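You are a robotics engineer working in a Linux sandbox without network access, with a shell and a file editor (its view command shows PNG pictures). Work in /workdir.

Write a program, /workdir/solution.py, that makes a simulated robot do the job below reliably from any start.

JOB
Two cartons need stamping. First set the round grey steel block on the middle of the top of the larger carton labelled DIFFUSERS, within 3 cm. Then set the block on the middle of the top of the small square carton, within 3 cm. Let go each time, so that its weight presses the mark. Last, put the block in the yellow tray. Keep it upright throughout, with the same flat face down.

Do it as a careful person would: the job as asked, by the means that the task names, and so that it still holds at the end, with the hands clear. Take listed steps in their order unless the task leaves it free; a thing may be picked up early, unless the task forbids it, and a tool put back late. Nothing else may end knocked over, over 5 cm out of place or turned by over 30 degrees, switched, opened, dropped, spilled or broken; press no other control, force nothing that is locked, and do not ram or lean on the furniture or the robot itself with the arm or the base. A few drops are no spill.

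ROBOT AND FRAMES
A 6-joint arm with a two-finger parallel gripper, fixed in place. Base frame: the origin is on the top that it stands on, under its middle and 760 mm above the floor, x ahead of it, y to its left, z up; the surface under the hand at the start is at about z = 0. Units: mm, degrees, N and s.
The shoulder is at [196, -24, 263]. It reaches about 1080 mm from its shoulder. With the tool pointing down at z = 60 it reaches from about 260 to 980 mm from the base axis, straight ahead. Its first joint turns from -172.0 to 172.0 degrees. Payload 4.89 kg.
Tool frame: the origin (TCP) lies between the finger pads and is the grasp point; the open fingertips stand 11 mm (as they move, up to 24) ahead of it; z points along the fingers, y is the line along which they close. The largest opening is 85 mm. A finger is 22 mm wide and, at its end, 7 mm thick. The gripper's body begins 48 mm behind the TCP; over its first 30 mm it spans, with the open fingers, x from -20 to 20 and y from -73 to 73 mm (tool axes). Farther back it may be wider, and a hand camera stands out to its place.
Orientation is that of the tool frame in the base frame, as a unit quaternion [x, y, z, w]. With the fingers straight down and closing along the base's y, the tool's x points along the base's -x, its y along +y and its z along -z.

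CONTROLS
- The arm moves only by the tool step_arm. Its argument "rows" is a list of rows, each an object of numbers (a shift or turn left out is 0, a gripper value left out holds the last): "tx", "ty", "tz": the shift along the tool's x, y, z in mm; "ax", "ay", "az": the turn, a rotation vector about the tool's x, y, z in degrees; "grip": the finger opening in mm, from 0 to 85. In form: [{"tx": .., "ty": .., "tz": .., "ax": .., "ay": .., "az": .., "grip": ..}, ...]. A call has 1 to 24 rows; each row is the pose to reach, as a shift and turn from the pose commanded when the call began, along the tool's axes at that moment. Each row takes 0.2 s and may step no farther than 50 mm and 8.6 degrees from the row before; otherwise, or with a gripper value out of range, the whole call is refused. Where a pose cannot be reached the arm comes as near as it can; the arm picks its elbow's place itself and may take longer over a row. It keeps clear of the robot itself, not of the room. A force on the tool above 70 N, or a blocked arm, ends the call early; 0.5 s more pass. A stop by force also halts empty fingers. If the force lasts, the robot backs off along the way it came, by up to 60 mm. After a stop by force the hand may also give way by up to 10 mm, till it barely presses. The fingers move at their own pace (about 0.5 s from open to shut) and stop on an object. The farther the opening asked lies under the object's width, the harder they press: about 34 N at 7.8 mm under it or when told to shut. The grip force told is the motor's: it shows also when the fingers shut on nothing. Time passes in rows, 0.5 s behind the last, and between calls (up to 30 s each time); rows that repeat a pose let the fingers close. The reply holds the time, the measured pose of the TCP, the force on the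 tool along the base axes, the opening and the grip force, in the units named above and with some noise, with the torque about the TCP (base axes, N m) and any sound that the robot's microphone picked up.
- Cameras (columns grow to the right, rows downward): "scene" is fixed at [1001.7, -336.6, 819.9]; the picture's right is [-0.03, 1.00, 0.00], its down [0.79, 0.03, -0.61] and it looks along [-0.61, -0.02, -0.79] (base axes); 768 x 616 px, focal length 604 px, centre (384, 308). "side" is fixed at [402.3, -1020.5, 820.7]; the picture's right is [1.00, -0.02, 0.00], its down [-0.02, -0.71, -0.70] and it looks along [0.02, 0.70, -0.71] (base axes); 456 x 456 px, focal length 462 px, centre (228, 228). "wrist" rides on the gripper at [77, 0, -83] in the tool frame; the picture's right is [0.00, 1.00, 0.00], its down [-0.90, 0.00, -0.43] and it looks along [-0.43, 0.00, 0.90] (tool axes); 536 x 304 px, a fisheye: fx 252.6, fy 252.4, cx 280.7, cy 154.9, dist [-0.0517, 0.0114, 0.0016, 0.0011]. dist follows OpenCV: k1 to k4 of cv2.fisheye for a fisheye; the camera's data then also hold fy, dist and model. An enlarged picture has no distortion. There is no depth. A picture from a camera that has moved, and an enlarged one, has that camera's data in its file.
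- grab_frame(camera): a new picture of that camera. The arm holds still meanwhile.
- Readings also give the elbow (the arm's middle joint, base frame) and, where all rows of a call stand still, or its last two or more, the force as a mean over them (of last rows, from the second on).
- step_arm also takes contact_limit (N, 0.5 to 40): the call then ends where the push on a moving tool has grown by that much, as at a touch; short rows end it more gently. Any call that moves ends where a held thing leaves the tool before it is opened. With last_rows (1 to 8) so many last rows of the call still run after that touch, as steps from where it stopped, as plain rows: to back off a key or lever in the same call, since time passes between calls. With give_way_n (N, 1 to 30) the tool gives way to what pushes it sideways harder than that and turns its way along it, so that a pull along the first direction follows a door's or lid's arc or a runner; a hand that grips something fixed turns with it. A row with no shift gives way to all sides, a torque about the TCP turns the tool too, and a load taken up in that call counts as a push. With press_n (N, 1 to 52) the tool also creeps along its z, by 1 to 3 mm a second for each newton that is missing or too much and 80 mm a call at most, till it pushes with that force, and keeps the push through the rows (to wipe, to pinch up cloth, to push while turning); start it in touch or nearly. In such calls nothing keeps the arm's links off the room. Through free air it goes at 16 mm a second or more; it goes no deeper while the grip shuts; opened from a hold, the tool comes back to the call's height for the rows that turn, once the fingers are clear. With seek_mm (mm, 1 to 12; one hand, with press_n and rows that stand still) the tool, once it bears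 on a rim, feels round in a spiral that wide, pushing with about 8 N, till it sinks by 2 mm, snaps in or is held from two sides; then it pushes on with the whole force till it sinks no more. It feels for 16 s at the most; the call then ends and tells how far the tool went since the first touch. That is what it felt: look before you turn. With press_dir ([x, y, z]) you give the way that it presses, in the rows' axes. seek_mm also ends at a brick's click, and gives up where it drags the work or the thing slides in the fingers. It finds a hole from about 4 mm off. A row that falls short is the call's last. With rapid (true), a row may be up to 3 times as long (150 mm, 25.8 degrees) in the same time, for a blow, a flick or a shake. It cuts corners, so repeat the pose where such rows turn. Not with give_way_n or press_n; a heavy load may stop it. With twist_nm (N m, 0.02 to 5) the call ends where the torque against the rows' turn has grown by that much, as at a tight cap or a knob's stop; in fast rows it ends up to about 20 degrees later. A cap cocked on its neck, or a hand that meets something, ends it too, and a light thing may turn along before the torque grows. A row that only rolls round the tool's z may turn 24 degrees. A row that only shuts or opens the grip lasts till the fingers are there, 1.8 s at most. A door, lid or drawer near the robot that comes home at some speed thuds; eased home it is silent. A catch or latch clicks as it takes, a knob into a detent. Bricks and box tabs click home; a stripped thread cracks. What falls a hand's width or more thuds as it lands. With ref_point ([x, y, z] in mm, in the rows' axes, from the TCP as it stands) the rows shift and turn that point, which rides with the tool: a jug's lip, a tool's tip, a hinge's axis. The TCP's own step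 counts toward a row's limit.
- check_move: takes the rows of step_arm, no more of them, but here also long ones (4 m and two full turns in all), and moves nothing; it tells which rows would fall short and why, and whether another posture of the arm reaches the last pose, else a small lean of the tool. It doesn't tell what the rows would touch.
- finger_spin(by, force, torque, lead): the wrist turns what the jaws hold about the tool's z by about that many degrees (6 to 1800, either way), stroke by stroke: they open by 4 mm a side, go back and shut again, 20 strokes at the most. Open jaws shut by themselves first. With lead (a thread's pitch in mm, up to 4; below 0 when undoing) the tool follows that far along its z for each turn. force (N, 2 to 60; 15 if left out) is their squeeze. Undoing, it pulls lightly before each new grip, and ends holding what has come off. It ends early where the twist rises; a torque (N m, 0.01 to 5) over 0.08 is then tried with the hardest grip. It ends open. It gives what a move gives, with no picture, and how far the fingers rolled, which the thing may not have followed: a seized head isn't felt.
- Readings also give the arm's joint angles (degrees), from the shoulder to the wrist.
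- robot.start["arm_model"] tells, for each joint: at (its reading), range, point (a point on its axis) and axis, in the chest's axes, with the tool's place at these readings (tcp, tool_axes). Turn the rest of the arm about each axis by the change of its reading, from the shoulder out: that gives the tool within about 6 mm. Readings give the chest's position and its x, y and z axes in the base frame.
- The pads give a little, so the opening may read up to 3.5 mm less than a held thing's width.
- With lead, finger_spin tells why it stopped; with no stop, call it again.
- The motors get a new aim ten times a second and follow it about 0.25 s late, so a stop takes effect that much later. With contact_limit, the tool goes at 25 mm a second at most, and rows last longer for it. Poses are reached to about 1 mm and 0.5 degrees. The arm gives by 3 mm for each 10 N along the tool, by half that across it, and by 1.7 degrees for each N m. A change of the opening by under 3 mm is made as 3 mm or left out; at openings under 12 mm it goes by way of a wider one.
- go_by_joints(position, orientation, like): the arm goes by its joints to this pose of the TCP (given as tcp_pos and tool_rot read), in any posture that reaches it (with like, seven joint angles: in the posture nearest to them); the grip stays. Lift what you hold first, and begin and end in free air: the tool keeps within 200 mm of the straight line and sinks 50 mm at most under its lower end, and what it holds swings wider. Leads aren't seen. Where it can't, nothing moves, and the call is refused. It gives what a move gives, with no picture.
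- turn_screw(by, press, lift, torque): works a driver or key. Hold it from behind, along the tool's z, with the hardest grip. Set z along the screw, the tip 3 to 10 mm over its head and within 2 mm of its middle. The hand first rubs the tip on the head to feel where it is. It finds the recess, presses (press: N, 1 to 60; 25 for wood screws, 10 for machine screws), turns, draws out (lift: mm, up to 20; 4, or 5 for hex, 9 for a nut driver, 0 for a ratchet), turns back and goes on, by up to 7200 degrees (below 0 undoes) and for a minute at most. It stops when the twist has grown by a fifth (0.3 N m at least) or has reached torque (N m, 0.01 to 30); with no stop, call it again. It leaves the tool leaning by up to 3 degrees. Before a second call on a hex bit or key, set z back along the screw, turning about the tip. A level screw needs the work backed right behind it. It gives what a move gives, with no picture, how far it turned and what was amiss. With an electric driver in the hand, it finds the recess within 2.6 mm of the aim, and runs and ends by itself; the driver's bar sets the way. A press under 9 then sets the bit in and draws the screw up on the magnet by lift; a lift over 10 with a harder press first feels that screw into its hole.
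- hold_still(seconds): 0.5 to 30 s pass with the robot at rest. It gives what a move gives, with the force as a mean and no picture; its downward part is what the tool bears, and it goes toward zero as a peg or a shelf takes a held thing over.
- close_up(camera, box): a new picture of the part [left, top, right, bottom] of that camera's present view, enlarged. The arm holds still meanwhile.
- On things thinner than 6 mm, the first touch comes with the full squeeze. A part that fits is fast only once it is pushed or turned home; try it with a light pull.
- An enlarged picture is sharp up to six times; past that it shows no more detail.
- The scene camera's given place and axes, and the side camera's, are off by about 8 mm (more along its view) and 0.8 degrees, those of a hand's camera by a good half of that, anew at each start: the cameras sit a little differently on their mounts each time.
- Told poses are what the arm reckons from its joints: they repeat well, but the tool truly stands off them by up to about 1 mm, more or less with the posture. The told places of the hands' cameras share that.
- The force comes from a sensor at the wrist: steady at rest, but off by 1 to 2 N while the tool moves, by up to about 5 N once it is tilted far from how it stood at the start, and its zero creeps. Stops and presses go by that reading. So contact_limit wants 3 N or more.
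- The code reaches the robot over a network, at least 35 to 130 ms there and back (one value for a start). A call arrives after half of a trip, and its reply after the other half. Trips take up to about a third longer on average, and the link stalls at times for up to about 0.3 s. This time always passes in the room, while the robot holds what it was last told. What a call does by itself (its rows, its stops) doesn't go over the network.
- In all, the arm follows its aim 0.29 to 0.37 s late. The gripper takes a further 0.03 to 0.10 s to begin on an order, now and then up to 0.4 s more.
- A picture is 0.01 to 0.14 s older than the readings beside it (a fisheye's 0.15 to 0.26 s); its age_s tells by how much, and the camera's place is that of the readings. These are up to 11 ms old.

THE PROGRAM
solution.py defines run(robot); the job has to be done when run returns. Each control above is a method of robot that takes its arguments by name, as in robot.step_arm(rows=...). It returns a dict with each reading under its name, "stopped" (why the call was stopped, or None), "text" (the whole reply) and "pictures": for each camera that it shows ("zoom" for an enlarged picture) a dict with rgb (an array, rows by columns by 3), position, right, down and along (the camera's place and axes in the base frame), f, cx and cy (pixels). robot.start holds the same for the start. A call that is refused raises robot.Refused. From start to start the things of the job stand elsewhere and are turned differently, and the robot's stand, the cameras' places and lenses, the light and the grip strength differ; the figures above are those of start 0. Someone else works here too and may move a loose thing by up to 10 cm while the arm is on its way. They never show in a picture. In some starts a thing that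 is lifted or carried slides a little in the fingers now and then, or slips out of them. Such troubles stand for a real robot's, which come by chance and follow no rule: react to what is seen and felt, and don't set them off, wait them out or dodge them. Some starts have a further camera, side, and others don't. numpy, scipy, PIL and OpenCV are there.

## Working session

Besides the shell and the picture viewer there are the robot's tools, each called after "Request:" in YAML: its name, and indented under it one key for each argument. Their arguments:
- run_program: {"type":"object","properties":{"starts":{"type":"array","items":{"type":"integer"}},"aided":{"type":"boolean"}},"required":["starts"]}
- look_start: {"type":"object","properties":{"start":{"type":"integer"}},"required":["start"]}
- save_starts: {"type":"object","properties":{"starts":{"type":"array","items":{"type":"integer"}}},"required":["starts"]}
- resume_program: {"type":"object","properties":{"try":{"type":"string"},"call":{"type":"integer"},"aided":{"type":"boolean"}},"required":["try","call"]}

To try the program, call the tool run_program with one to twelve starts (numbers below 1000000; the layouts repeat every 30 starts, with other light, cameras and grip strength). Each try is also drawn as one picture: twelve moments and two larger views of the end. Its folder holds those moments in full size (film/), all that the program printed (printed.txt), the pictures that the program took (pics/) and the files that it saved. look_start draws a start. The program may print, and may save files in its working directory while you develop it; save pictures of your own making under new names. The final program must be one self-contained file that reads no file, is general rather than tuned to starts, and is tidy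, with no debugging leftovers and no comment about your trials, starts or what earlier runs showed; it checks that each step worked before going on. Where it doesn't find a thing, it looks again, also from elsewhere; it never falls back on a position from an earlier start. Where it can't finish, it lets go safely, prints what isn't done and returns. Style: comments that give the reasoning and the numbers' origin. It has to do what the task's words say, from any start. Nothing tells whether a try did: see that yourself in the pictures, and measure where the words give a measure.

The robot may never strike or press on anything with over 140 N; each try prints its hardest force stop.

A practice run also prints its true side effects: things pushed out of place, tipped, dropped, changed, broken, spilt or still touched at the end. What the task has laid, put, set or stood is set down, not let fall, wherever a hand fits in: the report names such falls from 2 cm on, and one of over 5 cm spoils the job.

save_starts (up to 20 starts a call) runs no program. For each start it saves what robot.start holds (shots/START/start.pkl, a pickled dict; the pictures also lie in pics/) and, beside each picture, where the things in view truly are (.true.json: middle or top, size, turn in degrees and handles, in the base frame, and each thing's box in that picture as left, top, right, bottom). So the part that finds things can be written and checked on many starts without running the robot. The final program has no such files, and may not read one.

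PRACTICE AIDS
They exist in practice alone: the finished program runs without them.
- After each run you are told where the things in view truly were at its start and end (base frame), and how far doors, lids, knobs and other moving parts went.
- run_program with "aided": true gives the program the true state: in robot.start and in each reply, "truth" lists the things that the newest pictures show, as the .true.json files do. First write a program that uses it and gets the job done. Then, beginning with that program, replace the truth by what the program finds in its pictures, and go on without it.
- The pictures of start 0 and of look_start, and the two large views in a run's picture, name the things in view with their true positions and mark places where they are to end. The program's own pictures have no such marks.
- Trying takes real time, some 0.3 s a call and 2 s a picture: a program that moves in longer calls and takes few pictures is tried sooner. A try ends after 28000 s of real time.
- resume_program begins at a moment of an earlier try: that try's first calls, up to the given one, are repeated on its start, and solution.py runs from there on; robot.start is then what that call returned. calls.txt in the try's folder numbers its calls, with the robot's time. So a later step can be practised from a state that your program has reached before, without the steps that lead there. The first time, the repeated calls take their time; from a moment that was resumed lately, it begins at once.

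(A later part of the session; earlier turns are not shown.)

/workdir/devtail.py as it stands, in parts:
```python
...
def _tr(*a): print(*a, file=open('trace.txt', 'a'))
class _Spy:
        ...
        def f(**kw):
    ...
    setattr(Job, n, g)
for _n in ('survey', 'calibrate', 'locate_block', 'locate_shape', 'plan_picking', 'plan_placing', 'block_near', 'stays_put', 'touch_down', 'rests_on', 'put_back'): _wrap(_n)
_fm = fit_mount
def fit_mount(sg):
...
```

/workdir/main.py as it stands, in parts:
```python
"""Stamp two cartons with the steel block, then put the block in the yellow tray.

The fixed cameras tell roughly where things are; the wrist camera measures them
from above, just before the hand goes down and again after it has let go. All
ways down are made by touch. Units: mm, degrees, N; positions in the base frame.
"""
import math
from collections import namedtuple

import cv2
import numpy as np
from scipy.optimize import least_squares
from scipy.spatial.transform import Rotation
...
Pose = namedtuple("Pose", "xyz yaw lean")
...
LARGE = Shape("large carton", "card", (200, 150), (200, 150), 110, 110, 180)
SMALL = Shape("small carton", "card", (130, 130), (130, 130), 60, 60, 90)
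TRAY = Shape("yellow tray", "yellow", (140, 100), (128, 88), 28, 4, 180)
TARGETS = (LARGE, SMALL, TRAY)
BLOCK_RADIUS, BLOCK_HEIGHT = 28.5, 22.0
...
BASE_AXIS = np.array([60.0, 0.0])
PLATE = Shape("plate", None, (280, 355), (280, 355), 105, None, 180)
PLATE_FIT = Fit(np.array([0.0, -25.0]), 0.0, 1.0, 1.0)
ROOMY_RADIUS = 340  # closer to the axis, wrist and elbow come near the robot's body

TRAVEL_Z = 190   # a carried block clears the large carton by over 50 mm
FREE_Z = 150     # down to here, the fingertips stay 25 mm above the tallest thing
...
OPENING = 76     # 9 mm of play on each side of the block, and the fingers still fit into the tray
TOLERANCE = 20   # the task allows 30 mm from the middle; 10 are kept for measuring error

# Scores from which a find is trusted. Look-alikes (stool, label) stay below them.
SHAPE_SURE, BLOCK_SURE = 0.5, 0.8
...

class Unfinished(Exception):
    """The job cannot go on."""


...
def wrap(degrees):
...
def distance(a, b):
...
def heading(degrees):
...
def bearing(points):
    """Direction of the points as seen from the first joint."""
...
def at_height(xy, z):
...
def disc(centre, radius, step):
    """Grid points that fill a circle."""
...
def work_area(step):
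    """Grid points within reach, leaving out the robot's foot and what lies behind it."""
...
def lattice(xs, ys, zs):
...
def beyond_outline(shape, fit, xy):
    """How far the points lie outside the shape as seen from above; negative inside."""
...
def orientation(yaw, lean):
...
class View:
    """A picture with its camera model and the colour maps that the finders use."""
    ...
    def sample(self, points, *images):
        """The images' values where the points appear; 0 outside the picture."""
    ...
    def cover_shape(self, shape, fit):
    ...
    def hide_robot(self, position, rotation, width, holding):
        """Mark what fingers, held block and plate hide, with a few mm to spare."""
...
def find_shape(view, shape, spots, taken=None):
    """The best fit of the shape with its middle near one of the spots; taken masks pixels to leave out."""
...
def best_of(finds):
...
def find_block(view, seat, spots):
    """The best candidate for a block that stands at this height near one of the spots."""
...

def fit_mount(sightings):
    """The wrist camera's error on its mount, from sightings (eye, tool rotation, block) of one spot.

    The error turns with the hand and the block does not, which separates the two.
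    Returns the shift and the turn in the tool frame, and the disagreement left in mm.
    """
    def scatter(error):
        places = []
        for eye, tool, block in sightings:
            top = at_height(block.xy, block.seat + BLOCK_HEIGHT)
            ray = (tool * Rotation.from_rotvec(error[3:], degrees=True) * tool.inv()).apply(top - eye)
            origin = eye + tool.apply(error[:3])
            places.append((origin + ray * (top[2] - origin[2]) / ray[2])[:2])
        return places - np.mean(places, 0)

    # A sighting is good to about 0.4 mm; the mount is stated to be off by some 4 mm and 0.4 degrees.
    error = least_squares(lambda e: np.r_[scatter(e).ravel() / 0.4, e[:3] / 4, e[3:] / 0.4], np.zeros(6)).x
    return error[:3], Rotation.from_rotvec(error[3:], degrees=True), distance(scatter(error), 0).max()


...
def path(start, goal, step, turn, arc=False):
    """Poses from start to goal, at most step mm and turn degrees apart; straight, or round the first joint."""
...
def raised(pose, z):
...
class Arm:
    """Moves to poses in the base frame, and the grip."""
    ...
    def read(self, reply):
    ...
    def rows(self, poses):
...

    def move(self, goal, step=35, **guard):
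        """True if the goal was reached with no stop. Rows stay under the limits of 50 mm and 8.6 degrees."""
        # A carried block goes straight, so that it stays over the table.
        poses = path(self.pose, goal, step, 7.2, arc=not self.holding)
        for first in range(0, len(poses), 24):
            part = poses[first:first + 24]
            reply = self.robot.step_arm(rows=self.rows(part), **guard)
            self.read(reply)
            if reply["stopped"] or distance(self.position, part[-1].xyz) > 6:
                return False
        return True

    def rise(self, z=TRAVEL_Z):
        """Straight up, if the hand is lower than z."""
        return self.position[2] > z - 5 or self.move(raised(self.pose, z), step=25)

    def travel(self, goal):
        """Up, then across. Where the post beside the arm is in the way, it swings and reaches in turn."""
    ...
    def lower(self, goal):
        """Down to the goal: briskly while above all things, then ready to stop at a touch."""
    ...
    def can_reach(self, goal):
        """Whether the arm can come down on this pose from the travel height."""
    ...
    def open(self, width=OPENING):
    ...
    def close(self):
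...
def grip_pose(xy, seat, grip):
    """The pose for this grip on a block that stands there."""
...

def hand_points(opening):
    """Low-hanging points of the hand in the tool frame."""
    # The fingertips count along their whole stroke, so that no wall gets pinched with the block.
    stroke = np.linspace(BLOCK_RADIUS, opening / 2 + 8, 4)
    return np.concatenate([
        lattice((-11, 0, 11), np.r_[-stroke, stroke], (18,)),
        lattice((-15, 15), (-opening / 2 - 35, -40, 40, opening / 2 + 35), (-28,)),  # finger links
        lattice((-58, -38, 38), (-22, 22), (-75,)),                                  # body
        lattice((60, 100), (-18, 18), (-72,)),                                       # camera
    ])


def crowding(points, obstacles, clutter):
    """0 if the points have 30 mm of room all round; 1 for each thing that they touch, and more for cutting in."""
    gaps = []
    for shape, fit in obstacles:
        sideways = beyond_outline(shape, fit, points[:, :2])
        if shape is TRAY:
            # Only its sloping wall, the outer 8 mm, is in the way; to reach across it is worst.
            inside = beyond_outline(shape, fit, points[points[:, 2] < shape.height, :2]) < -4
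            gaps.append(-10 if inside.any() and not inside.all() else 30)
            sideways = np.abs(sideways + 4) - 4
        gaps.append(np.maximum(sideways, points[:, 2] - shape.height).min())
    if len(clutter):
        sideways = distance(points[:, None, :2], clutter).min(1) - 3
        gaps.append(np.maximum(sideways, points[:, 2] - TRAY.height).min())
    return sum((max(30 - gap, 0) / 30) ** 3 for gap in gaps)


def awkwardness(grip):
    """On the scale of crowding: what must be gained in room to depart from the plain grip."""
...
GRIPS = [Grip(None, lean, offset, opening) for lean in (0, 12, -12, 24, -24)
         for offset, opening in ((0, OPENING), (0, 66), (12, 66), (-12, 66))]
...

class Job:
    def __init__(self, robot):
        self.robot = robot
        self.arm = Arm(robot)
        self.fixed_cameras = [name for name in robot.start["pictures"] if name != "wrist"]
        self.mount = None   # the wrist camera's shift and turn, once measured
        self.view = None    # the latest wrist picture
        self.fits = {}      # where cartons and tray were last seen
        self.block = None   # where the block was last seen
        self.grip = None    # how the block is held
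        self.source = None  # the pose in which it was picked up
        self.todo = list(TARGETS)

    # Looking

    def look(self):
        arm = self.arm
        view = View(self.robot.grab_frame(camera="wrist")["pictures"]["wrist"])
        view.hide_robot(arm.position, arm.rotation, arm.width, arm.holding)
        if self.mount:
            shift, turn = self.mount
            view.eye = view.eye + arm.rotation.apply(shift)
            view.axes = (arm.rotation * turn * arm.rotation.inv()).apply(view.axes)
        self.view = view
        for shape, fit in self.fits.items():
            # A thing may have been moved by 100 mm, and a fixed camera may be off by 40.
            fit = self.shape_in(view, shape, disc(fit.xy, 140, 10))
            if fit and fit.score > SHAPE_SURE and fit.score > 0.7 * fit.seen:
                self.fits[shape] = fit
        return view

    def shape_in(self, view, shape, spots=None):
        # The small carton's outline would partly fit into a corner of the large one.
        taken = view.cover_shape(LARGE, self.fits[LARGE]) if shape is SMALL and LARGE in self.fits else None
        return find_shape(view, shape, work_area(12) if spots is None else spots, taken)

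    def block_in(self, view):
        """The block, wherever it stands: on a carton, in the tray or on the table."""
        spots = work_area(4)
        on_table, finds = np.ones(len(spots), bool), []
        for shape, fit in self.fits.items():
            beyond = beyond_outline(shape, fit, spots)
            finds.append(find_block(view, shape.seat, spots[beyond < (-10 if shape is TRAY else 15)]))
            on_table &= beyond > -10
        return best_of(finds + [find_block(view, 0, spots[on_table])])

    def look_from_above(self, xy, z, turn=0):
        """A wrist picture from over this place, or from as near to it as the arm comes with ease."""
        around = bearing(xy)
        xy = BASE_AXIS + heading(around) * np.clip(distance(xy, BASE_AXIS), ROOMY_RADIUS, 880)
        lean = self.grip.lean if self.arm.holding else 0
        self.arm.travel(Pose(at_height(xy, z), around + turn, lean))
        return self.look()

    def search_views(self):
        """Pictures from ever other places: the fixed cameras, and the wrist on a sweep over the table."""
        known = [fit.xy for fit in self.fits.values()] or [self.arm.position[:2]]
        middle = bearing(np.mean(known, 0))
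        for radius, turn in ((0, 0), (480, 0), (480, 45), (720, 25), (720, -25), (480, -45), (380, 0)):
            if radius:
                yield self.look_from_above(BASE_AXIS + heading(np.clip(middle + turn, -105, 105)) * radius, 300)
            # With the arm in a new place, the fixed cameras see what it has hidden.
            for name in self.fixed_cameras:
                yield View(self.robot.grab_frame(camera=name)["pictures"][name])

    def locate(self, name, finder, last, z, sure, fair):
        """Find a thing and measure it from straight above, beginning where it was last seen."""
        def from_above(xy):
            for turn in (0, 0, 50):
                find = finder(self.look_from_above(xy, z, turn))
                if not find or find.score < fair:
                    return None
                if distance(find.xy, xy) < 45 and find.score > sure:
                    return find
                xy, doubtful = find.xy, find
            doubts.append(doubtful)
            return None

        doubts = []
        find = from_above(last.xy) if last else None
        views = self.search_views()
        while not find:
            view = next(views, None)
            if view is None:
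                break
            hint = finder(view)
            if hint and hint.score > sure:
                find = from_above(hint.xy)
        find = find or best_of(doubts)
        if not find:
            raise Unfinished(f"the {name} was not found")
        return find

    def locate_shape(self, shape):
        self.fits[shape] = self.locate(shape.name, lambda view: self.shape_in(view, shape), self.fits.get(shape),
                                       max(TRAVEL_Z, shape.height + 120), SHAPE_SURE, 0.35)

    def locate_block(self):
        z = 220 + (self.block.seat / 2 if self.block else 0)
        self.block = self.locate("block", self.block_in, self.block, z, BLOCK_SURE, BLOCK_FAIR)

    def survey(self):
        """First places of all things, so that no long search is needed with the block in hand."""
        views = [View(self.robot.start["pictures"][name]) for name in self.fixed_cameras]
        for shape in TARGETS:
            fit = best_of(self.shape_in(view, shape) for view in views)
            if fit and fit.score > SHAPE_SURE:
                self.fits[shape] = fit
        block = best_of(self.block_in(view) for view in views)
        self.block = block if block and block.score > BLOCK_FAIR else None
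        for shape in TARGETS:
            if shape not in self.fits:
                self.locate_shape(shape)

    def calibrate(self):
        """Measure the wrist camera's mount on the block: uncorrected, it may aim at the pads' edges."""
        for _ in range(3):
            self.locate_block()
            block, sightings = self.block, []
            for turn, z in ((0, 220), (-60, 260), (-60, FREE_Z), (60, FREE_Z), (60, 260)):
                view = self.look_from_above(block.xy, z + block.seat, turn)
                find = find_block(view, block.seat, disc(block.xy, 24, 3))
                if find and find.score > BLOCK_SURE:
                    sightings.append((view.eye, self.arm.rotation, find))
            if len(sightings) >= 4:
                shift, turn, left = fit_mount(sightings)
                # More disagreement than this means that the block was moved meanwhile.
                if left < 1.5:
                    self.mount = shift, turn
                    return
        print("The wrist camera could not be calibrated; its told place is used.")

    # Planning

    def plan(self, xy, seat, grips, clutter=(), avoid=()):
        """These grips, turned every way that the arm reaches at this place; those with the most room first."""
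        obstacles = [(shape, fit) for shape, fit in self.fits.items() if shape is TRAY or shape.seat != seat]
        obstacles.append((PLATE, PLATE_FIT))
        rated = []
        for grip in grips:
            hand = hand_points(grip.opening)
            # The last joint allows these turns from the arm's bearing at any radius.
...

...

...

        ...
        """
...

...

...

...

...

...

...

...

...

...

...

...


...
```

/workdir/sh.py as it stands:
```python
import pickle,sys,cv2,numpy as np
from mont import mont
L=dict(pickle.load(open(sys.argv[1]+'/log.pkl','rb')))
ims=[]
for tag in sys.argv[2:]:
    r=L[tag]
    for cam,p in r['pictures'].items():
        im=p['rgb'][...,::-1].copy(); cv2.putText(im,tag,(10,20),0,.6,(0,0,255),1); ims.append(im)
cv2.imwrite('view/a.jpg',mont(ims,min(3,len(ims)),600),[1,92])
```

```bash
cd /workdir && cp main.py main_v2.py && python3 - <<'EOF'
s=open('main.py').read()
def rep(a,b,n=1):
    global s
    assert s.count(a)==n,(a,s.count(a))
    s=s.replace(a,b)
def between(a,b,new):
    global s
    i=s.index(a); j=s.index(b,i) if b else len(s); s=s[:i]+new+s[j:]

between('"""Stamp two','import cv2','''"""Stamp two cartons with the steel block, then put the block in the yellow tray.

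The fixed cameras tell roughly where things are; the wrist camera measures them
from above, just before the hand goes down and again after it has let go. The
block is carried low and watched on the way, and all ways down are made by touch.
Units: mm, degrees, N; positions in the base frame.
"""
import itertools
import math
from collections import namedtuple

''')
between('TRAVEL_Z = 190','TOLERANCE = 20','''TRAVEL_Z = 190   # here even a held block clears the large carton by over 50 mm
FREE_Z = 150     # down to here, the fingertips stay 25 mm above the tallest thing
GRIP_Z = 23      # TCP over the seat: the fingertips, 20 ahead when gripping, just clear it
PAUSE_Z = 45     # last look this far above the grip: the fingers still clear the block and the tray's rim
OPENING = 76     # 9 mm of play on each side of the block, and the fingers still fit into the tray
CLEARANCE = 22   # under a carried block: more than it can slide, yet less than 50 mm to the tray's floor
SLIDE_LIMIT = 4  # of the 19 mm by which the pads overlap the block; a slide is measured to 1.5 mm
''')
rep("TOLERANCE = 20   # the task","TOLERANCE = 20   # the task")
rep('''def fit_mount(sightings):''','''class Hold:
    """Measures how far the block has slid down in the fingers, by the stains on its face."""

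    def __init__(self, arm, view, block):
        face = at_height(disc(block.xy, 18, 1), block.seat + BLOCK_HEIGHT)
        self.face = arm.rotation.inv().apply(face - arm.position)
        self.stains = self.pattern(view, face)
        self.slide = 0.0

    @staticmethod
    def pattern(view, points):
        # Without the broad shading, which changes as the steel moves under the lamps.
        return view.sample(points, view.light - cv2.GaussianBlur(view.light, (0, 0), 8))[0]

    def update(self, arm, view):
        slides = np.arange(-2, 20, 0.5)
        faces = arm.position + arm.rotation.apply(self.face) - slides[:, None, None] * (0, 0, 1)
        self.slide = slides[np.corrcoef(self.stains, self.pattern(view, faces))[0, 1:].argmax()]


def fit_mount(sightings):''')
between('    def move(self, goal','    def rise(self','''    def follow(self, poses, **guard):
        """True if the last pose was reached with no stop."""
        for first in range(0, len(poses), 24):
            part = poses[first:first + 24]
            reply = self.robot.step_arm(rows=self.rows(part), **guard)
            self.read(reply)
            if reply["stopped"] or distance(self.position, part[-1].xyz) > 6:
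                return False
        return True

    def move(self, goal, step=35, **guard):
        # A held block goes straight, so that it stays over the table.
        return self.follow(path(self.pose, goal, step, ROW_TURN, arc=not self.holding), **guard)

''')
rep('''ROOMY_RADIUS = 340  # closer to the axis, wrist and elbow come near the robot's body
''','''ROOMY_RADIUS = 340  # closer to the axis, wrist and elbow come near the robot's body
ROW_TURN = 7.2      # a row may turn 8.6 degrees; the rest is for the arm's lag
''')
between('def hand_points(opening):','def crowding(','''def hand_points(pose, opening):
    """Low-hanging points of the hand in this pose."""
    # The fingertips count along their whole stroke, so that no wall gets pinched with the block.
    stroke = np.linspace(BLOCK_RADIUS, opening / 2 + 8, 4)
    return pose.xyz + orientation(pose.yaw, pose.lean).apply(np.concatenate([
        lattice((-11, 0, 11), np.r_[-stroke, stroke], (18,)),
        lattice((-15, 15), (-opening / 2 - 35, -40, 40, opening / 2 + 35), (-28,)),  # finger links
        lattice((-58, -38, 38), (-22, 22), (-75,)),                                  # body
        lattice((60, 100), (-18, 18), (-72,)),                                       # camera
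    ]))


def carried_points(pose, grip):
    """The same with the lower rim of the block in the hand."""
    rim = pose.xyz[:2] + grip.offset * heading(pose.yaw) + heading(np.arange(0, 360, 30)) * BLOCK_RADIUS
    return np.concatenate([hand_points(pose, grip.opening), at_height(rim, pose.xyz[2] - GRIP_Z)])


''')
between('class Job:',None,'''class Job:
    def __init__(self, robot):
        self.robot = robot
        self.arm = Arm(robot)
        self.fixed_cameras = [name for name in robot.start["pictures"] if name != "wrist"]
        self.mount = None   # the wrist camera's shift and turn, once measured
        self.view = None    # the latest wrist picture
        self.fits = {}      # where cartons and tray were last seen
        self.block = None   # where the block last stood
        self.grip = None    # how it was picked up there
        self.hold = None    # how it sits in the fingers since
        self.todo = list(TARGETS)

    # Looking

    def look(self):
        """Take a wrist picture, and bring up to date what it shows."""
        arm = self.arm
        view = View(self.robot.grab_frame(camera="wrist")["pictures"]["wrist"])
        view.hide_robot(arm.position, arm.rotation, arm.width, arm.holding)
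        if self.mount:
            shift, turn = self.mount
            view.eye = view.eye + arm.rotation.apply(shift)
            view.axes = (arm.rotation * turn * arm.rotation.inv()).apply(view.axes)
        self.view = view
        if arm.holding and self.hold:
            self.hold.update(arm, view)
        for shape, fit in self.fits.items():
            # A thing may have been moved by 100 mm, and a fixed camera may be off by 40.
            fit = self.shape_in(view, shape, disc(fit.xy, 140, 10))
            if fit and fit.score > SHAPE_SURE and fit.score > 0.7 * fit.seen:
                self.fits[shape] = fit
        return view

    def shape_in(self, view, shape, spots=None):
        # The small carton's outline would partly fit into a corner of the large one.
        taken = view.cover_shape(LARGE, self.fits[LARGE]) if shape is SMALL and LARGE in self.fits else None
        return find_shape(view, shape, work_area(12) if spots is None else spots, taken)

    def block_in(self, view):
        """The block, wherever it stands: on a carton, in the tray or on the table."""
        spots = work_area(4)
        on_table, finds = np.ones(len(spots), bool), []
        for shape, fit in self.fits.items():
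            beyond = beyond_outline(shape, fit, spots)
            finds.append(find_block(view, shape.seat, spots[beyond < (-10 if shape is TRAY else 15)]))
            on_table &= beyond > -10
        return best_of(finds + [find_block(view, 0, spots[on_table])])

    def clutter_round(self, xy):
        """Whatever is coloured on the grey table is in the way, known or not."""
        spots = disc(xy, 90, 4)
        warm, seen = self.view.sample(at_height(spots, 12), self.view.warm, self.view.visible)
        return spots[(warm > 0.35) & (seen > 0.5)]

    def look_from_above(self, xy, z, turn=0):
        """A wrist picture from over this place, or from as near to it as the arm comes with ease."""
        around = bearing(xy)
        xy = BASE_AXIS + heading(around) * np.clip(distance(xy, BASE_AXIS), ROOMY_RADIUS, 880)
        lean = self.grip.lean if self.arm.holding else 0
        self.arm.travel(Pose(at_height(xy, z), around + turn, lean))
        return self.look()

    def fixed_views(self):
        return (View(self.robot.grab_frame(camera=name)["pictures"][name]) for name in self.fixed_cameras)

    def search_views(self):
        """Pictures from ever other places: the fixed cameras, and the wrist on a sweep over the table."""
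        yield from self.fixed_views()
        middle = bearing(np.mean([fit.xy for fit in self.fits.values()] or [self.arm.position[:2]], 0))
        for radius, turn in ((480, 0), (480, 45), (720, 25), (720, -25), (480, -45), (380, 0)):
            yield self.look_from_above(BASE_AXIS + heading(np.clip(middle + turn, -105, 105)) * radius, 300)
            # With the arm in a new place, the fixed cameras see what it has hidden.
            yield from self.fixed_views()

    def locate(self, name, finder, last, z, sure, fair):
        """Find a thing and measure it from straight above, beginning where it was last seen."""
        hints = (hint for hint in map(finder, self.search_views()) if hint and hint.score > sure)
        second_best = None
        for find in itertools.chain([last] if last else [], hints):
            for turn in (0, 0, 50):
                aim, find = find.xy, finder(self.look_from_above(find.xy, z, turn))
                if not find or find.score < fair:
                    break
                if find.score > sure and distance(find.xy, aim) < 45:
                    return find
            else:
                # Fair in three pictures: it will do if the search brings nothing better.
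                second_best = best_of([second_best, find])
        if not second_best:
            raise Unfinished(f"the {name} was not found")
        return second_best

    def locate_shape(self, shape):
        self.fits[shape] = self.locate(shape.name, lambda view: self.shape_in(view, shape), self.fits.get(shape),
                                       max(TRAVEL_Z, shape.height + 120), SHAPE_SURE, SHAPE_FAIR)

    def locate_block(self):
        z = 220 + (self.block.seat / 2 if self.block else 0)
        self.block = self.locate("block", self.block_in, self.block, z, BLOCK_SURE, BLOCK_FAIR)

    def survey(self):
        """Rough first places, from the fixed cameras."""
        views = [View(self.robot.start["pictures"][name]) for name in self.fixed_cameras]
        for shape in TARGETS:
            fit = best_of(self.shape_in(view, shape) for view in views)
            if fit and fit.score > SHAPE_SURE:
                self.fits[shape] = fit
        block = best_of(self.block_in(view) for view in views)
        self.block = block if block and block.score > BLOCK_FAIR else None

    def calibrate(self):
        """Measure the wrist camera's mount on the block: uncorrected, it may aim at the pads' edges."""
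        for _ in range(3):
            self.locate_block()
            block, sightings = self.block, []
            for turn, z in ((0, 220), (-60, 260), (-60, FREE_Z), (60, FREE_Z), (60, 260)):
                view = self.look_from_above(block.xy, z + block.seat, turn)
                find = find_block(view, block.seat, disc(block.xy, 24, 3))
                if find and find.score > BLOCK_SURE:
                    sightings.append((view.eye, self.arm.rotation, find))
            if len(sightings) >= 4:
                shift, turn, left = fit_mount(sightings)
                # More disagreement than this means that the block was moved meanwhile.
                if left < 1.5:
                    self.mount = shift, turn
                    return
        print("The wrist camera could not be calibrated; its told place is used.")

    # Planning

    def obstacles(self, seat=0):
        """All that stands round a block at this height; a carton under it doesn't count."""
        return [(PLATE, PLATE_FIT)] + [(shape, fit) for shape, fit in self.fits.items()
                                       if shape is TRAY or shape.seat != seat]

    def plan(self, xy, seat, grips, clutter=(), avoid=()):
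        """These grips, turned every way that the arm reaches at this place; those with the most room first."""
        rated = []
        # The last joint allows these turns from the arm's bearing at any radius.
        for grip, turn in itertools.product(grips, range(-160, 131, 10)):
            grip = grip._replace(yaw=bearing(xy) + turn)
            points = hand_points(grip_pose(xy, seat, grip), grip.opening)
            cost = crowding(points, self.obstacles(seat), clutter) + awkwardness(grip) + abs(turn) / 2000
            rated.append((cost + sum(abs(wrap(grip.yaw - yaw)) < 25 for yaw in avoid), grip))
        return (grip for _, grip in sorted(rated) if self.arm.can_reach(grip_pose(xy, seat, grip)))

    def plan_placing(self, shape, grip):
        """The pose for setting the block on the shape; only the yaw can change while it is held."""
        xy = self.fits[shape].xy
        grip = next(self.plan(xy, shape.seat, [grip]), None)
        return grip and grip_pose(xy, shape.seat, grip)

    def plan_picking(self, shape, avoid):
        """A grip on the block that also serves to set it on the shape.

        The hand leans only where it must, and only about the closing line: the pads
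        stay vertical, and the block stays upright as long as the lean is kept.
        """
        block, serves = self.block, {}
        clutter = self.clutter_round(block.xy) if block.seat == 0 else ()
        for grip in self.plan(block.xy, block.seat, GRIPS, clutter, avoid):
            kind = grip._replace(yaw=None)
            if kind not in serves:
                serves[kind] = self.plan_placing(shape, grip) is not None
            if serves[kind]:
                return grip
        raise Unfinished(f"the arm cannot take the block from where it is to the {shape.name}")

    def low_way(self, goal):
        """Poses 20 mm apart from here to over the goal, no higher than needed, so that a fall would be short."""
        here = self.arm.pose
        poses = [here] + path(here, raised(goal, here.xyz[2]), 20, ROW_TURN)
        # Unknown things on the table are taken to be no taller than the tray.
        heights = np.full(len(poses), TRAY.height + CLEARANCE + GRIP_Z, float)
        for index, pose in enumerate(poses):
            points = carried_points(raised(pose, 0), self.grip)
            for shape, fit in self.obstacles():
                # 40 mm to the side cover the spacing of the poses and the error of the fit.
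                over = points[beyond_outline(shape, fit, points[:, :2]) < 40]
                heights[index] = np.max(shape.height + CLEARANCE - over[:, 2], initial=heights[index])
        # Steps in height become ramps of 25 mm a pose.
        heights[0], count = max(heights[0], here.xyz[2]), np.arange(len(poses))
        heights = (heights - 25 * np.abs(count[:, None] - count)).max(1)
        return [raised(pose, z) for pose, z in zip(poses, heights)]

    # Picking

    def block_near(self, play):
        """Where the block is now, or None if it is seen over play mm from where it was."""
        block = self.block
        find = find_block(self.look(), block.seat, disc(block.xy, 120, 3))
        if not find or find.score < BLOCK_FAIR:
            # Behind the plate or in the hand's shadow it shows poorly; touch and grip width will tell.
            return block
        return find if distance(find.xy, block.xy) < play else None

    def pick(self, shape):
        """Take the block, which has just been located, for setting it on the shape."""
        arm, avoid, self.hold = self.arm, [], None
        for attempt in range(6):
            if attempt:
                self.locate_block()
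            grip = self.plan_picking(shape, avoid)
            pose = grip_pose(self.block.xy, self.block.seat, grip)
            arm.open(grip.opening)
            if not (arm.travel(raised(pose, TRAVEL_Z)) and arm.lower(raised(pose, pose.xyz[2] + PAUSE_Z))):
                avoid.append(grip.yaw)
                continue
            block = self.block_near(7)
            if not block:
                continue
            self.block = block
            if not arm.lower(grip_pose(block.xy, block.seat, grip)):
                avoid.append(grip.yaw)
                continue
            if not self.block_near(6):
                continue
            if arm.close():
                self.grip, self.hold = grip, Hold(arm, self.look(), block)
                return
            arm.open(grip.opening)
            avoid.append(grip.yaw)
        raise Unfinished("the block could not be gripped")

    # Carrying and setting down

    def touch_down(self, pose):
        """Lower the held block till it bears. True if it does so at the pose's height, not on something else."""
        arm, z = self.arm, pose.xyz[2]
        # The block weighs 4.3 N, so a push of 5 means that it stands. Short rows make the touch gentle.
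        if arm.lower(raised(pose, z + self.hold.slide + 10)):
            arm.move(raised(pose, z - 10), step=2.5, contact_limit=5)
        self.look()
        return -7 < arm.position[2] - z < self.hold.slide + 7

    def let_go(self, seat, opening):
        self.arm.open(opening)
        self.block = self.block._replace(xy=self.arm.position[:2], seat=seat)

    def set_aside(self):
        """Set the block down right here if the table is bare, with 20 mm of room round hand and block."""
        here = self.arm.pose
        pose = raised(here, grip_pose(here.xyz[:2], 0, self.grip).xyz[2])
        points = carried_points(pose, self.grip)
        if crowding(points, self.obstacles(), self.clutter_round(here.xyz[:2])) < 0.04 and self.touch_down(pose):
            self.let_go(0, self.grip.opening)
        return not self.arm.holding

    def carry(self, goal):
        """Bring the block over the goal, with a look every 100 mm. False if it did not get there."""
        while True:
            way = self.low_way(goal)
            if not (self.arm.rise(way[0].xyz[2]) and self.arm.follow(way[1:6])):
                return False
            self.look()
            if len(way) <= 6:
                return True
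            if self.hold.slide > SLIDE_LIMIT and self.set_aside():
                print("The block slid in the fingers; it was set down for a new grip.")
                return False

    def stays_put(self, shape, fit, play):
        """Whether the shape still stands as fitted, as far as the latest close view shows."""
        now = self.shape_in(self.view, shape, disc(fit.xy, 120, 10))
        return bool(now) and (distance(now.xy, fit.xy) < play or now.score < 0.3)

    def place(self, shape):
        """Set the held block on the shape's middle and let go. False if it had to be set down elsewhere."""
        for attempt in range(4):
            if attempt:
                self.locate_shape(shape)
            fit, pose = self.fits[shape], self.plan_placing(shape, self.grip)
            if not pose:
                break
            if (self.carry(pose) and self.stays_put(shape, fit, 10)
                    and self.touch_down(pose) and self.stays_put(shape, fit, 15)):
                self.let_go(shape.seat, OPENING)
                return True
            if not self.arm.holding:
                return False
        self.put_back()
        return False

    def put_back(self):
        """Set the held block down where it came from, by touch, and let go."""
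        arm, pose = self.arm, grip_pose(self.block.xy, self.block.seat, self.grip)
        arm.travel(raised(pose, TRAVEL_Z))
        if not self.touch_down(pose) and arm.position[2] < pose.xyz[2]:
            # What it stood on is gone: feel on down to the table.
            arm.move(raised(arm.pose, GRIP_Z - 8), step=4, contact_limit=5)
        self.let_go(self.block.seat, self.grip.opening)

    # The steps in their order

    def rests_on(self, shape):
        """Whether the block, just located, stands free where the task wants it."""
        block, fit = self.block, self.fits[shape]
        if block.seat != shape.seat:
            return False
        if shape is TRAY:
            return beyond_outline(shape, fit, block.xy) < -BLOCK_RADIUS
        return distance(block.xy, fit.xy) < TOLERANCE

    def deliver(self, shape):
        """Measure the shape while no block hides it, set the block on it, and check the result from above."""
        self.locate_shape(shape)
        self.locate_block()
        for _ in range(15):
            try:
                self.pick(shape)
                placed = self.place(shape)
            except Slipped:
                print("The block slipped out of the fingers; it is picked up again.")
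                placed = False
                self.arm.rise()
                self.let_go(self.block.seat, OPENING)
            self.locate_block()
            if placed and self.rests_on(shape):
                return
        raise Unfinished(f"the block could not be set on the {shape.name}")

    def work(self):
        self.survey()
        self.arm.open()
        self.calibrate()
        # Carrying low needs the true places of all that may be in the way.
        for shape in TARGETS:
            self.locate_shape(shape)
        while self.todo:
            self.deliver(self.todo[0])
            print(f"The block was set down and let go: {self.todo.pop(0).name}.")

    def withdraw(self):
        """Leave the hand empty and clear of everything."""
        try:
            if self.arm.holding:
                self.put_back()
        except Slipped:
            print("The block slipped out of the fingers.")
        self.arm.rise()


def run(robot):
    job = Job(robot)
    try:
        job.work()
    except (Unfinished, robot.Refused) as trouble:
        print(f"Stopped: {trouble}. Not done: {', '.join(shape.name for shape in job.todo)}.")
    job.withdraw()
''')
between('# Scores from which a find','class Unfinished','''# Scores from which a find is trusted, and lower ones that will do where the thing is
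# expected anyway. Look-alikes (stool, label) stay below the former.
SHAPE_SURE, SHAPE_FAIR = 0.5, 0.35
BLOCK_SURE, BLOCK_FAIR = 0.8, 0.55


''')
open('main.py','w').write(s)

d=open('devtail.py').read()
d=d.replace("'rests_on', 'put_back')","'rests_on', 'put_back', 'set_aside', 'carry')")
d=d.replace("_fm = fit_mount",'''_look = Job.look
def _lk(s):
    old = dict(s.fits); v = _look(s); T = s.robot.T; N = {LARGE: 'stock box', SMALL: 'small cardboard box', TRAY: 'yellow parts tray'}
    out = [f'{sh.name[:5]} e{distance(f.xy, T[N[sh]]["centre"][:2]):.0f} s{f.score:.2f}' for sh, f in s.fits.items() if f is not old.get(sh) and N[sh] in T]
    _tr('     look', s.robot.n, 'cal' if s.mount else 'raw', *out, f'slide {s.hold.slide}' if s.arm.holding and s.hold else ''); return v
Job.look = _lk
_fm = fit_mount''')
open('devtail.py','w').write(d)
EOF
cat main.py devtail.py > solution.py; python3 -c "import solution"; wc -l main.py
```

```text
920 main.py
```

Request:
run_program:
  starts: [51,53,41,55]
  aided: true

```text
start 51: the program ran to its end; ended at 140 s after 140 calls; force stops 0; side effects: none; picture: runs/012_start51/film.png
truly, at the start (base frame, mm): steel bench block middle [225.0, -396.0, 11.0], turned -10.0 degrees; stock box middle [65.0, -800.0, 55.0], turned -171.0 degrees; small cardboard box middle [349.0, -630.0, 30.0], turned -84.0 degrees; yellow parts tray middle [188.0, -256.0, 14.0], turned -92.0 degrees
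truly, at the end (base frame, mm): steel bench block middle [189.0, -256.0, 15.0], turned 59.0 degrees; stock box middle [65.0, -800.0, 55.0], turned -171.0 degrees; small cardboard box middle [349.0, -630.0, 30.0], turned -84.0 degrees; yellow parts tray middle [188.0, -255.0, 14.0], turned -92.0 degrees; insulating tape roll middle [413.0, -490.0, 9.0], turned 90.0 degrees
The block was set down and let go: large carton.
The block was set down and let go: small carton.
The block was set down and let go: yellow tray.

start 53: the program ran to its end; ended at 346 s after 336 calls; force stops 0; side effects: none; picture: runs/012_start53/film.png
truly, at the start (base frame, mm): steel bench block middle [216.0, 241.0, 11.0], turned -127.0 degrees; stock box middle [585.0, 369.0, 55.0], turned -124.0 degrees; small cardboard box middle [394.0, 596.0, 30.0], turned -63.0 degrees; yellow parts tray middle [363.0, 7.0, 14.0], turned -127.0 degrees; insulating tape roll middle [85.0, 411.0, 9.0], turned -135.0 degrees
truly, at the end (base frame, mm): steel bench block middle [364.0, 8.0, 15.0], turned -163.0 degrees; stock box middle [585.0, 369.0, 55.0], turned -124.0 degrees; small cardboard box middle [394.0, 596.0, 30.0], turned -63.0 degrees; yellow parts tray middle [362.0, 7.0, 14.0], turned -127.0 degrees
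The block was set down and let go: large carton.
The block slipped out of the fingers; it is picked up again.
The block slipped out of the fingers; it is picked up again.
The block slipped out of the fingers; it is picked up again.
The block was set down and let go: small carton.
The block slipped out of the fingers; it is picked up again.
The block slipped out of the fingers; it is picked up again.
The block slipped out of the fingers; it is picked up again.
The block slipped out of the fingers; it is picked up again.
The block slipped out of the fingers; it is picked up again.
The block slipped out of the fingers; it is picked up again.
The block was set down and let go: yellow tray.

start 41: the program ran to its end; ended at 220 s after 216 calls; force stops 0; side effects: none; picture: runs/012_start41/film.png
truly, at the start (base frame, mm): steel bench block middle [60.0, 357.0, 11.0], turned -46.0 degrees; stock box middle [395.0, 491.0, 55.0], turned 139.0 degrees; small cardboard box middle [294.0, 817.0, 30.0], turned -64.0 degrees; yellow parts tray middle [90.0, 540.0, 14.0], turned 74.0 degrees; insulating tape roll middle [42.0, 651.0, 9.0], turned -135.0 degrees
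truly, at the end (base frame, mm): steel bench block middle [90.0, 541.0, 15.0], turned 76.0 degrees; stock box middle [395.0, 491.0, 55.0], turned 139.0 degrees; small cardboard box middle [294.0, 817.0, 30.0], turned -65.0 degrees; yellow parts tray middle [90.0, 540.0, 14.0], turned 73.0 degrees; insulating tape roll middle [42.0, 651.0, 9.0], turned -135.0 degrees
The block slipped out of the fingers; it is picked up again.
The block was set down and let go: large carton.
The block was set down and let go: small carton.
The block slipped out of the fingers; it is picked up again.
The block slid in the fingers; it was set down for a new grip.
The block slipped out of the fingers; it is picked up again.
The block was set down and let go: yellow tray.

start 55: the program ran to its end; ended at 169 s after 188 calls; force stops 0; side effects: none; picture: runs/012_start55/film.png
truly, at the start (base frame, mm): steel bench block middle [479.0, -180.0, 11.0], turned -118.0 degrees; stock box middle [404.0, -668.0, 55.0], turned -133.0 degrees; small cardboard box middle [559.0, -491.0, 30.0], turned -137.0 degrees; yellow parts tray middle [371.0, -425.0, 14.0], turned -134.0 degrees; insulating tape roll middle [547.0, -146.0, 9.0], turned 135.0 degrees
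truly, at the end (base frame, mm): steel bench block middle [371.0, -426.0, 15.0], turned -130.0 degrees; stock box middle [404.0, -668.0, 55.0], turned -133.0 degrees; small cardboard box middle [559.0, -491.0, 30.0], turned -137.0 degrees; yellow parts tray middle [371.0, -425.0, 14.0], turned -134.0 degrees; insulating tape roll middle [547.0, -146.0, 9.0], turned 135.0 degrees
The block slipped out of the fingers; it is picked up again.
The block was set down and let go: large carton.
The block slipped out of the fingers; it is picked up again.
The block was set down and let go: small carton.
The block was set down and let go: yellow tray.
```

```bash
cd /workdir; python3 slides.py 012; grep -E "w (0|[1-5][0-9])\.|slide|plan_picking|set_aside|rests_on" runs/012_start53/trace.txt | cut -c1-180 | sed -n 14,120p; grep -h "look.* cal" runs/012*/trace.txt | grep -oE "(large|small|yello) e[0-9]+" | sort | uniq -c | sort -k2,2 -k3.2n | awk '{printf "%s:%s×%s ",$2,$3,$1}'
```

```text
012_start41  SLIP@51-135 |  ok438 | 5mm@325-365(w-0.3,t1) ok382 |  SLIP@0-22 | 4mm@22-117(w-0.3,t0) ok263 |  SLIP@0-50 |  ok245
012_start51  ok536 |  ok385 | 3mm@118-219(w-0.4,t1) ok511
012_start53  ok484 |  SLIP@119-196 |  SLIP@0-129 |  SLIP@0-130 |  ok232 |  SLIP@0-22 |  SLIP@219-307 |  SLIP@0-81 |  SLIP@0-81 |  SLIP@0-82 |  SLIP@253-311 | 4mm@507-544(w-0.7,t0) ok714
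012_start55  SLIP@0-51 |  ok688 |  SLIP@20-119 |  ok224 |  ok273
     look 59 cal small e5 s0.62 slide 0.5
rests_on (large carton) -> True ([584.5, 372.6] 110 1.00 1.00) TRUE_OFF 3.16
plan_picking (small carton) -> (35.27 0 0 76) 
   80 step_arm 81.0 [584.5, 372.7, 134.0] F [0.0, -0.2, 2.5] w 56.0  ([584.0, 372.0, 121.0], 0)
   83 step_arm 82.3 [584.0, 372.3, 154.4] F [0.3, 0.1, -4.2] w 56.0  ([583.0, 372.0, 141.0], 0)
   84 step_arm 84.0 [521.6, 448.8, 155.3] F [1.3, -0.4, -3.9] w 56.0  ([521.0, 448.0, 142.0], 0)
     look 85 cal small e3 s0.87 slide 0.0
   86 step_arm 85.8 [474.2, 504.7, 133.1] F [0.2, -1.0, 0.2] w 0.0 stopped in row 4: the held thing left the too ([498.0, 482.0, 11.0], 0)
   87 step_arm 87.1 [473.4, 504.4, 189.9] F [0.7, -1.3, -0.1] w 0.0  ([498.0, 482.0, 11.0], 0)
plan_picking (small carton) -> (-32.29 -12 0 76) 
   101 step_arm 103.9 [496.7, 483.3, 25.7] F [0.3, -0.5, 0.2] w 56.3  ([498.0, 482.0, 11.0], 0)
   105 step_arm 107.2 [496.3, 483.2, 189.8] F [1.0, -0.5, 0.9] w 0.0  ([500.0, 481.0, 11.0], 0)
plan_picking (small carton) -> (-32.45 -12 0 76) 
   119 step_arm 125.7 [498.7, 483.8, 25.0] F [0.9, -0.4, 0.8] w 56.0  ([501.0, 482.0, 11.0], 0)
   122 step_arm 127.9 [498.6, 483.8, 154.9] F [0.6, -0.6, 0.8] w 0.0 stopped in row 6: the held thing left the too ([503.0, 480.0, 11.0], 0)
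   123 step_arm 129.0 [498.7, 483.7, 189.9] F [1.2, -0.7, 0.6] w 0.0  ([503.0, 480.0, 11.0], 0)
plan_picking (small carton) -> (-32.74 -12 0 76) 
plan_picking (small carton) -> (-39.63 0 0 76) 
   151 step_arm 164.1 [513.2, 546.3, 23.7] F [1.1, -0.3, 1.3] w 56.3  ([513.0, 546.0, 11.0], 0)
   154 step_arm 165.8 [512.7, 546.1, 104.5] F [0.9, -0.1, -3.8] w 56.3  ([513.0, 546.0, 92.0], 0)
   155 step_arm 167.5 [470.8, 565.2, 104.5] F [1.0, 0.2, -4.3] w 56.3  ([471.0, 565.0, 92.0], 0)
     look 156 cal slide -0.5
   157 step_arm 169.5 [432.7, 582.7, 104.8] F [0.8, -0.7, -3.6] w 56.3  ([433.0, 583.0, 92.0], 0)
     look 158 cal small e2 s0.62 slide -0.5
   159 step_arm 171.5 [393.8, 598.7, 105.2] F [1.9, -0.4, -4.1] w 56.3  ([394.0, 599.0, 93.0], 0)
     look 160 cal small e1 s0.63 slide -1.0
   161 step_arm 173.3 [394.6, 599.5, 92.7] F [0.6, -0.4, -3.4] w 56.3  ([395.0, 600.0, 80.0], 0)
   162 step_arm 175.1 [394.4, 599.4, 83.8] F [1.7, -0.2, -1.8] w 56.3 stopped in row 6: the force on the tool chang ([395.0, 600.0, 71.0], 1)
     look 163 cal small e2 s0.63 slide -1.0
rests_on (small carton) -> True ([394.1, 601.0] 60 1.00 1.00) TRUE_OFF 4.12
plan_picking (yellow tray) -> (60.97 0 0 76) 
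   184 step_arm 199.3 [394.4, 600.4, 84.2] F [0.5, 0.0, 2.4] w 56.3  ([394.0, 600.0, 71.0], 0)
   188 step_arm 202.0 [395.1, 600.8, 138.4] F [1.1, 0.3, 1.0] w 0.0 stopped in row 2: the held thing left the too ([393.0, 601.0, 71.0], 0)
plan_picking (yellow tray) -> (61.00 0 0 76) 
   203 step_arm 215.2 [393.7, 601.2, 83.5] F [1.3, -0.4, 1.5] w 56.3  ([393.0, 600.0, 71.0], 0)
   206 step_arm 216.4 [393.5, 601.1, 104.4] F [0.4, -0.1, -4.1] w 56.3  ([393.0, 600.0, 92.0], 1)
   207 step_arm 218.2 [387.7, 502.2, 104.6] F [1.3, 0.0, -3.2] w 56.3  ([387.0, 501.0, 92.0], 0)
     look 208 cal slide 0.0
   209 step_arm 220.2 [382.9, 403.3, 103.8] F [0.6, -0.2, -4.3] w 56.3  ([382.0, 403.0, 91.0], 0)
     look 210 cal slide 0.0
   211 step_arm 221.9 [379.1, 320.7, 73.2] F [0.3, -0.7, 0.8] w 0.0 stopped in row 5: the held thing left the too ([381.0, 368.0, 11.0], 0)
   212 step_arm 223.7 [378.6, 320.1, 189.8] F [1.1, 0.3, 0.0] w 0.0  ([381.0, 368.0, 11.0], 0)
plan_picking (yellow tray) -> (39.07 0 0 76) 
   229 step_arm 240.0 [380.0, 368.9, 22.8] F [1.0, -1.4, 0.8] w 56.3  ([380.0, 369.0, 11.0], 0)
   232 step_arm 241.6 [379.8, 368.5, 103.6] F [1.4, -1.0, 0.5] w 0.0 stopped in row 4: the held thing left the too ([379.0, 368.0, 11.0], 0)
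   233 step_arm 243.1 [379.6, 368.7, 190.0] F [0.1, -0.2, 0.6] w 0.0  ([379.0, 368.0, 11.0], 0)
plan_picking (yellow tray) -> (49.08 0 0 76) 
   247 step_arm 257.4 [379.4, 368.8, 23.1] F [1.1, -0.6, 0.6] w 56.3  ([379.0, 368.0, 11.0], 0)
   250 step_arm 259.0 [379.6, 368.4, 104.3] F [0.8, 0.1, 0.5] w 0.0 stopped in row 4: the held thing left the too ([405.0, 362.0, 11.0], 0)
   251 step_arm 260.6 [379.7, 368.2, 189.4] F [0.8, 0.0, 0.6] w 0.0  ([405.0, 362.0, 11.0], 0)
plan_picking (yellow tray) -> (26.41 0 0 76) 
   265 step_arm 275.3 [405.0, 362.1, 23.9] F [1.3, 0.0, 1.0] w 56.0  ([404.0, 362.0, 11.0], 0)
   268 step_arm 276.9 [404.8, 361.9, 105.6] F [1.1, -0.4, 0.2] w 0.0 stopped in row 5: the held thing left the too ([404.0, 361.0, 11.0], 0)
   269 step_arm 278.4 [404.6, 361.6, 190.0] F [0.2, 0.4, 0.8] w 0.0  ([404.0, 361.0, 11.0], 0)
plan_picking (yellow tray) -> (26.42 0 0 76) 
   283 step_arm 293.3 [404.5, 361.3, 22.8] F [0.2, -0.4, 1.1] w 56.0  ([404.0, 361.0, 11.0], 0)
   286 step_arm 295.4 [404.6, 361.6, 149.9] F [0.8, 0.4, -4.2] w 56.0  ([404.0, 361.0, 138.0], 0)
   287 step_arm 297.1 [393.2, 262.6, 73.2] F [0.3, 0.9, -3.7] w 56.0  ([393.0, 262.0, 62.0], 0)
     look 288 cal slide 0.0
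   289 step_arm 298.6 [386.5, 205.2, 72.8] F [0.7, 0.2, 0.3] w 0.0 stopped in row 4: the held thing left the too ([392.0, 255.0, 11.0], 0)
   290 step_arm 300.3 [386.6, 205.1, 189.9] F [0.8, 0.3, 0.2] w 0.0  ([392.0, 255.0, 11.0], 0)
plan_picking (yellow tray) -> (37.72 0 0 76) 
   307 step_arm 317.4 [391.8, 256.0, 22.7] F [0.5, 0.3, 1.9] w 57.0  ([391.0, 255.0, 11.0], 0)
   310 step_arm 318.9 [392.3, 256.0, 72.8] F [1.2, -0.3, -4.5] w 57.0  ([391.0, 255.0, 61.0], 0)
   311 step_arm 320.6 [381.3, 160.9, 72.9] F [0.8, 0.2, -3.6] w 57.0  ([381.0, 161.0, 61.0], 0)
     look 312 cal yello e3 s0.85 slide 0.5
   313 step_arm 322.6 [371.2, 67.3, 72.4] F [1.6, 0.4, -4.0] w 57.0  ([370.0, 68.0, 61.0], 0)
     look 314 cal slide 0.5
   315 step_arm 324.0 [365.3, 10.1, 72.9] F [0.9, 0.4, -3.8] w 57.0  ([364.0, 11.0, 61.0], 0)
     look 316 cal yello e1 s0.56 slide 1.0
   317 step_arm 326.4 [364.1, 10.6, 38.0] F [1.9, 0.6, -3.0] w 57.0  ([363.0, 11.0, 26.0], 0)
   318 step_arm 328.5 [365.2, 9.7, 26.8] F [1.7, 0.7, -0.1] w 57.0 stopped in row 8: the force on the tool chang ([364.0, 11.0, 15.0], 0)
     look 319 cal yello e1 s0.52 slide 1.5
   320 step_arm 330.8 [364.4, 10.8, 189.9] F [0.7, -0.3, -4.6] w 56.3  ([364.0, 11.0, 178.0], 0)
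   322 step_arm 332.8 [401.0, 6.3, 189.6] F [0.2, 0.4, -4.8] w 56.3  ([400.0, 6.0, 174.0], 0)
     look 323 cal large e8 s0.53 yello e1 s0.82 slide 4.0
   325 step_arm 335.1 [370.8, 7.6, 73.4] F [1.2, 0.0, -3.5] w 56.3  ([370.0, 8.0, 58.0], 1)
     look 326 cal yello e2 s0.60 slide 5.0
set_aside () -> False 
   327 step_arm 336.2 [364.1, 8.7, 73.2] F [1.5, -0.5, -4.1] w 56.3  ([363.0, 9.0, 58.0], 0)
     look 328 cal yello e1 s0.57 slide 5.0
   329 step_arm 338.4 [363.9, 7.9, 41.6] F [0.8, 0.3, -3.4] w 56.3  ([363.0, 9.0, 26.0], 0)
   330 step_arm 340.3 [364.6, 7.7, 30.3] F [1.7, 0.0, 1.9] w 56.3 stopped in row 7: the force on the tool chang ([364.0, 8.0, 15.0], 0)
     look 331 cal yello e2 s0.54 slide 5.5
rests_on (yellow tray) -> True ([364.9, 9.2] 4 1.00 1.00) TRUE_OFF 2.24
large:e10×1 large:e6×1 large:e8×1 large:e9×1 large:e0×2 large:e5×6 large:e4×9 large:e1×11 large:e3×13 large:e2×18 small:e8×1 small:e0×2 small:e4×6 small:e5×7 small:e3×11 small:e2×24 small:e1×32 yello:e3×2 yello:e5×2 yello:e6×2 yello:e4×3 yello:e2×6 yello:e0×8 yello:e1×24 
```

```bash
cd /workdir && grep -A12 "^   315 step" runs/012_start53/trace.txt | cut -c1-170; grep -c "stays_put.*False" runs/012*/trace.txt; grep -B6 -A12 "set_aside () -> True" runs/012_start41/trace.txt | cut -c1-170; head -12 runs/012_start51/trace.txt | cut -c1-170; python3 sh.py runs/012_start53 316 319 331 85 121 160
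```

```text
   315 step_arm 324.0 [365.3, 10.1, 72.9] F [0.9, 0.4, -3.8] w 57.0  ([364.0, 11.0, 61.0], 0)
     look 316 cal yello e1 s0.56 slide 1.0
carry (([365.0, 10.2, 27.0] -38.08 0)) -> True 
stays_put (yellow tray) -> True 
   317 step_arm 326.4 [364.1, 10.6, 38.0] F [1.9, 0.6, -3.0] w 57.0  ([363.0, 11.0, 26.0], 0)
   318 step_arm 328.5 [365.2, 9.7, 26.8] F [1.7, 0.7, -0.1] w 57.0 stopped in row 8: the force on the tool chang ([364.0, 11.0, 15.0], 0)
     look 319 cal yello e1 s0.52 slide 1.5
touch_down (([365.0, 10.2, 27.0] -38.08 0)) -> True 
stays_put (yellow tray) -> False 
   320 step_arm 330.8 [364.4, 10.8, 189.9] F [0.7, -0.3, -4.6] w 56.3  ([364.0, 11.0, 178.0], 0)
   322 step_arm 332.8 [401.0, 6.3, 189.6] F [0.2, 0.4, -4.8] w 56.3  ([400.0, 6.0, 174.0], 0)
     look 323 cal large e8 s0.53 yello e1 s0.82 slide 4.0
locate_shape (yellow tray) -> None ([364.3, 8.0] 53.12 0.82 0.83) ERR [1.3, 1.0]
runs/012_start41/trace.txt:0
runs/012_start51/trace.txt:0
runs/012_start53/trace.txt:1
runs/012_start55/trace.txt:1
     look 163 cal yello e1 s0.69 slide 5.5
   164 step_arm 164.2 [179.7, 664.4, 38.2] F [0.6, -0.2, -3.9] w 55.8  ([179.0, 664.0, 21.0], 0)
   165 step_arm 166.3 [179.6, 664.3, 27.6] F [0.1, 0.3, -2.3] w 55.8 stopped in row 7: the force on the tool chang ([179.0, 664.0, 11.0], 0)
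     look 166 cal slide 5.0
touch_down (([180.2, 663.8, 23.0] 124.46 0.00)) -> True 
   167 step_arm 167.7 [179.5, 664.3, 27.6] F [0.2, -0.2, 0.3] w 76.5  ([179.0, 664.0, 11.0], 0)
set_aside () -> True 
carry (([90.5, 539.8, 27.0] 166.77 0)) -> False 
   168 step_arm 169.8 [180.3, 663.3, 190.4] F [0.3, -0.1, -0.4] w 76.5  ([179.0, 664.0, 11.0], 0)
   170 step_arm 172.1 [179.6, 664.0, 220.4] F [0.5, -0.4, -0.3] w 76.5  ([179.0, 664.0, 11.0], 0)
     look 171 cal small e2 s0.56 
locate_block () -> None ([178.8, 664.7] 0 0.99 1.00) ERR [-0.6, 0.3]
plan_placing (yellow tray) -> ([90.3, 541.3, 27.0] 166.80 0) 
plan_picking (yellow tray) -> (79.87 0 0 76) 
   175 step_arm 174.2 [178.4, 665.6, 189.6] F [0.5, -0.4, 0.1] w 76.5  ([179.0, 664.0, 11.0], 0)
   176 step_arm 175.3 [178.5, 664.1, 149.5] F [0.3, 0.0, 0.1] w 76.5  ([179.0, 664.0, 11.0], 0)
   177 step_arm 179.3 [178.9, 664.7, 68.3] F [0.5, 0.1, 0.0] w 76.5  ([179.0, 664.0, 11.0], 0)
     look 178 cal 
block_near (7) -> ([179.1, 663.5] 0 0.97 1.00)  ERR [0.5, -0.2]
   0 start 0.0 [-239.0, -738.2, 441.4] F [0.0, 0.0, 0.0] w 85.0  ([225.0, -396.0, 11.0], 0)
survey () -> None ([228.1, -392.4] 0 1.00 1.00)
   1 step_arm 2.8 [-239.3, -738.2, 441.3] F [-0.2, -0.1, 0.2] w 75.9  ([225.0, -396.0, 11.0], 0)
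   2 check would fall short: row 1, 2, 3, 4, 5, 6 (row 1: the arm would meet the robot's body; short 
   4 step_arm 7.2 [373.9, -732.4, 441.9] F [-0.2, 0.1, 0.1] w 75.9  ([225.0, -396.0, 11.0], 0)
   5 step_arm 11.1 [229.2, -392.8, 218.9] F [-0.4, -0.1, -0.1] w 75.9  ([225.0, -396.0, 11.0], 0)
     look 6 raw small e4 s0.70 
locate_block () -> None ([230.8, -392.3] 0 1.00 1.00) ERR [1.2, 6.7]
   8 step_arm 12.6 [230.9, -392.6, 219.7] F [-0.2, -0.2, -0.1] w 75.9  ([225.0, -396.0, 11.0], 0)
     look 9 raw small e4 s0.74 
   11 step_arm 15.5 [230.6, -391.5, 260.4] F [0.1, -0.2, -0.2] w 75.9  ([225.0, -396.0, 11.0], 0)
     look 12 raw small e5 s0.57 yello e7 s0.80 Traceback (most recent call last):
  File "/workdir/sh.py", line 6, in <module>
    r=L[tag]
      ~^^^^^
KeyError: '121'
```

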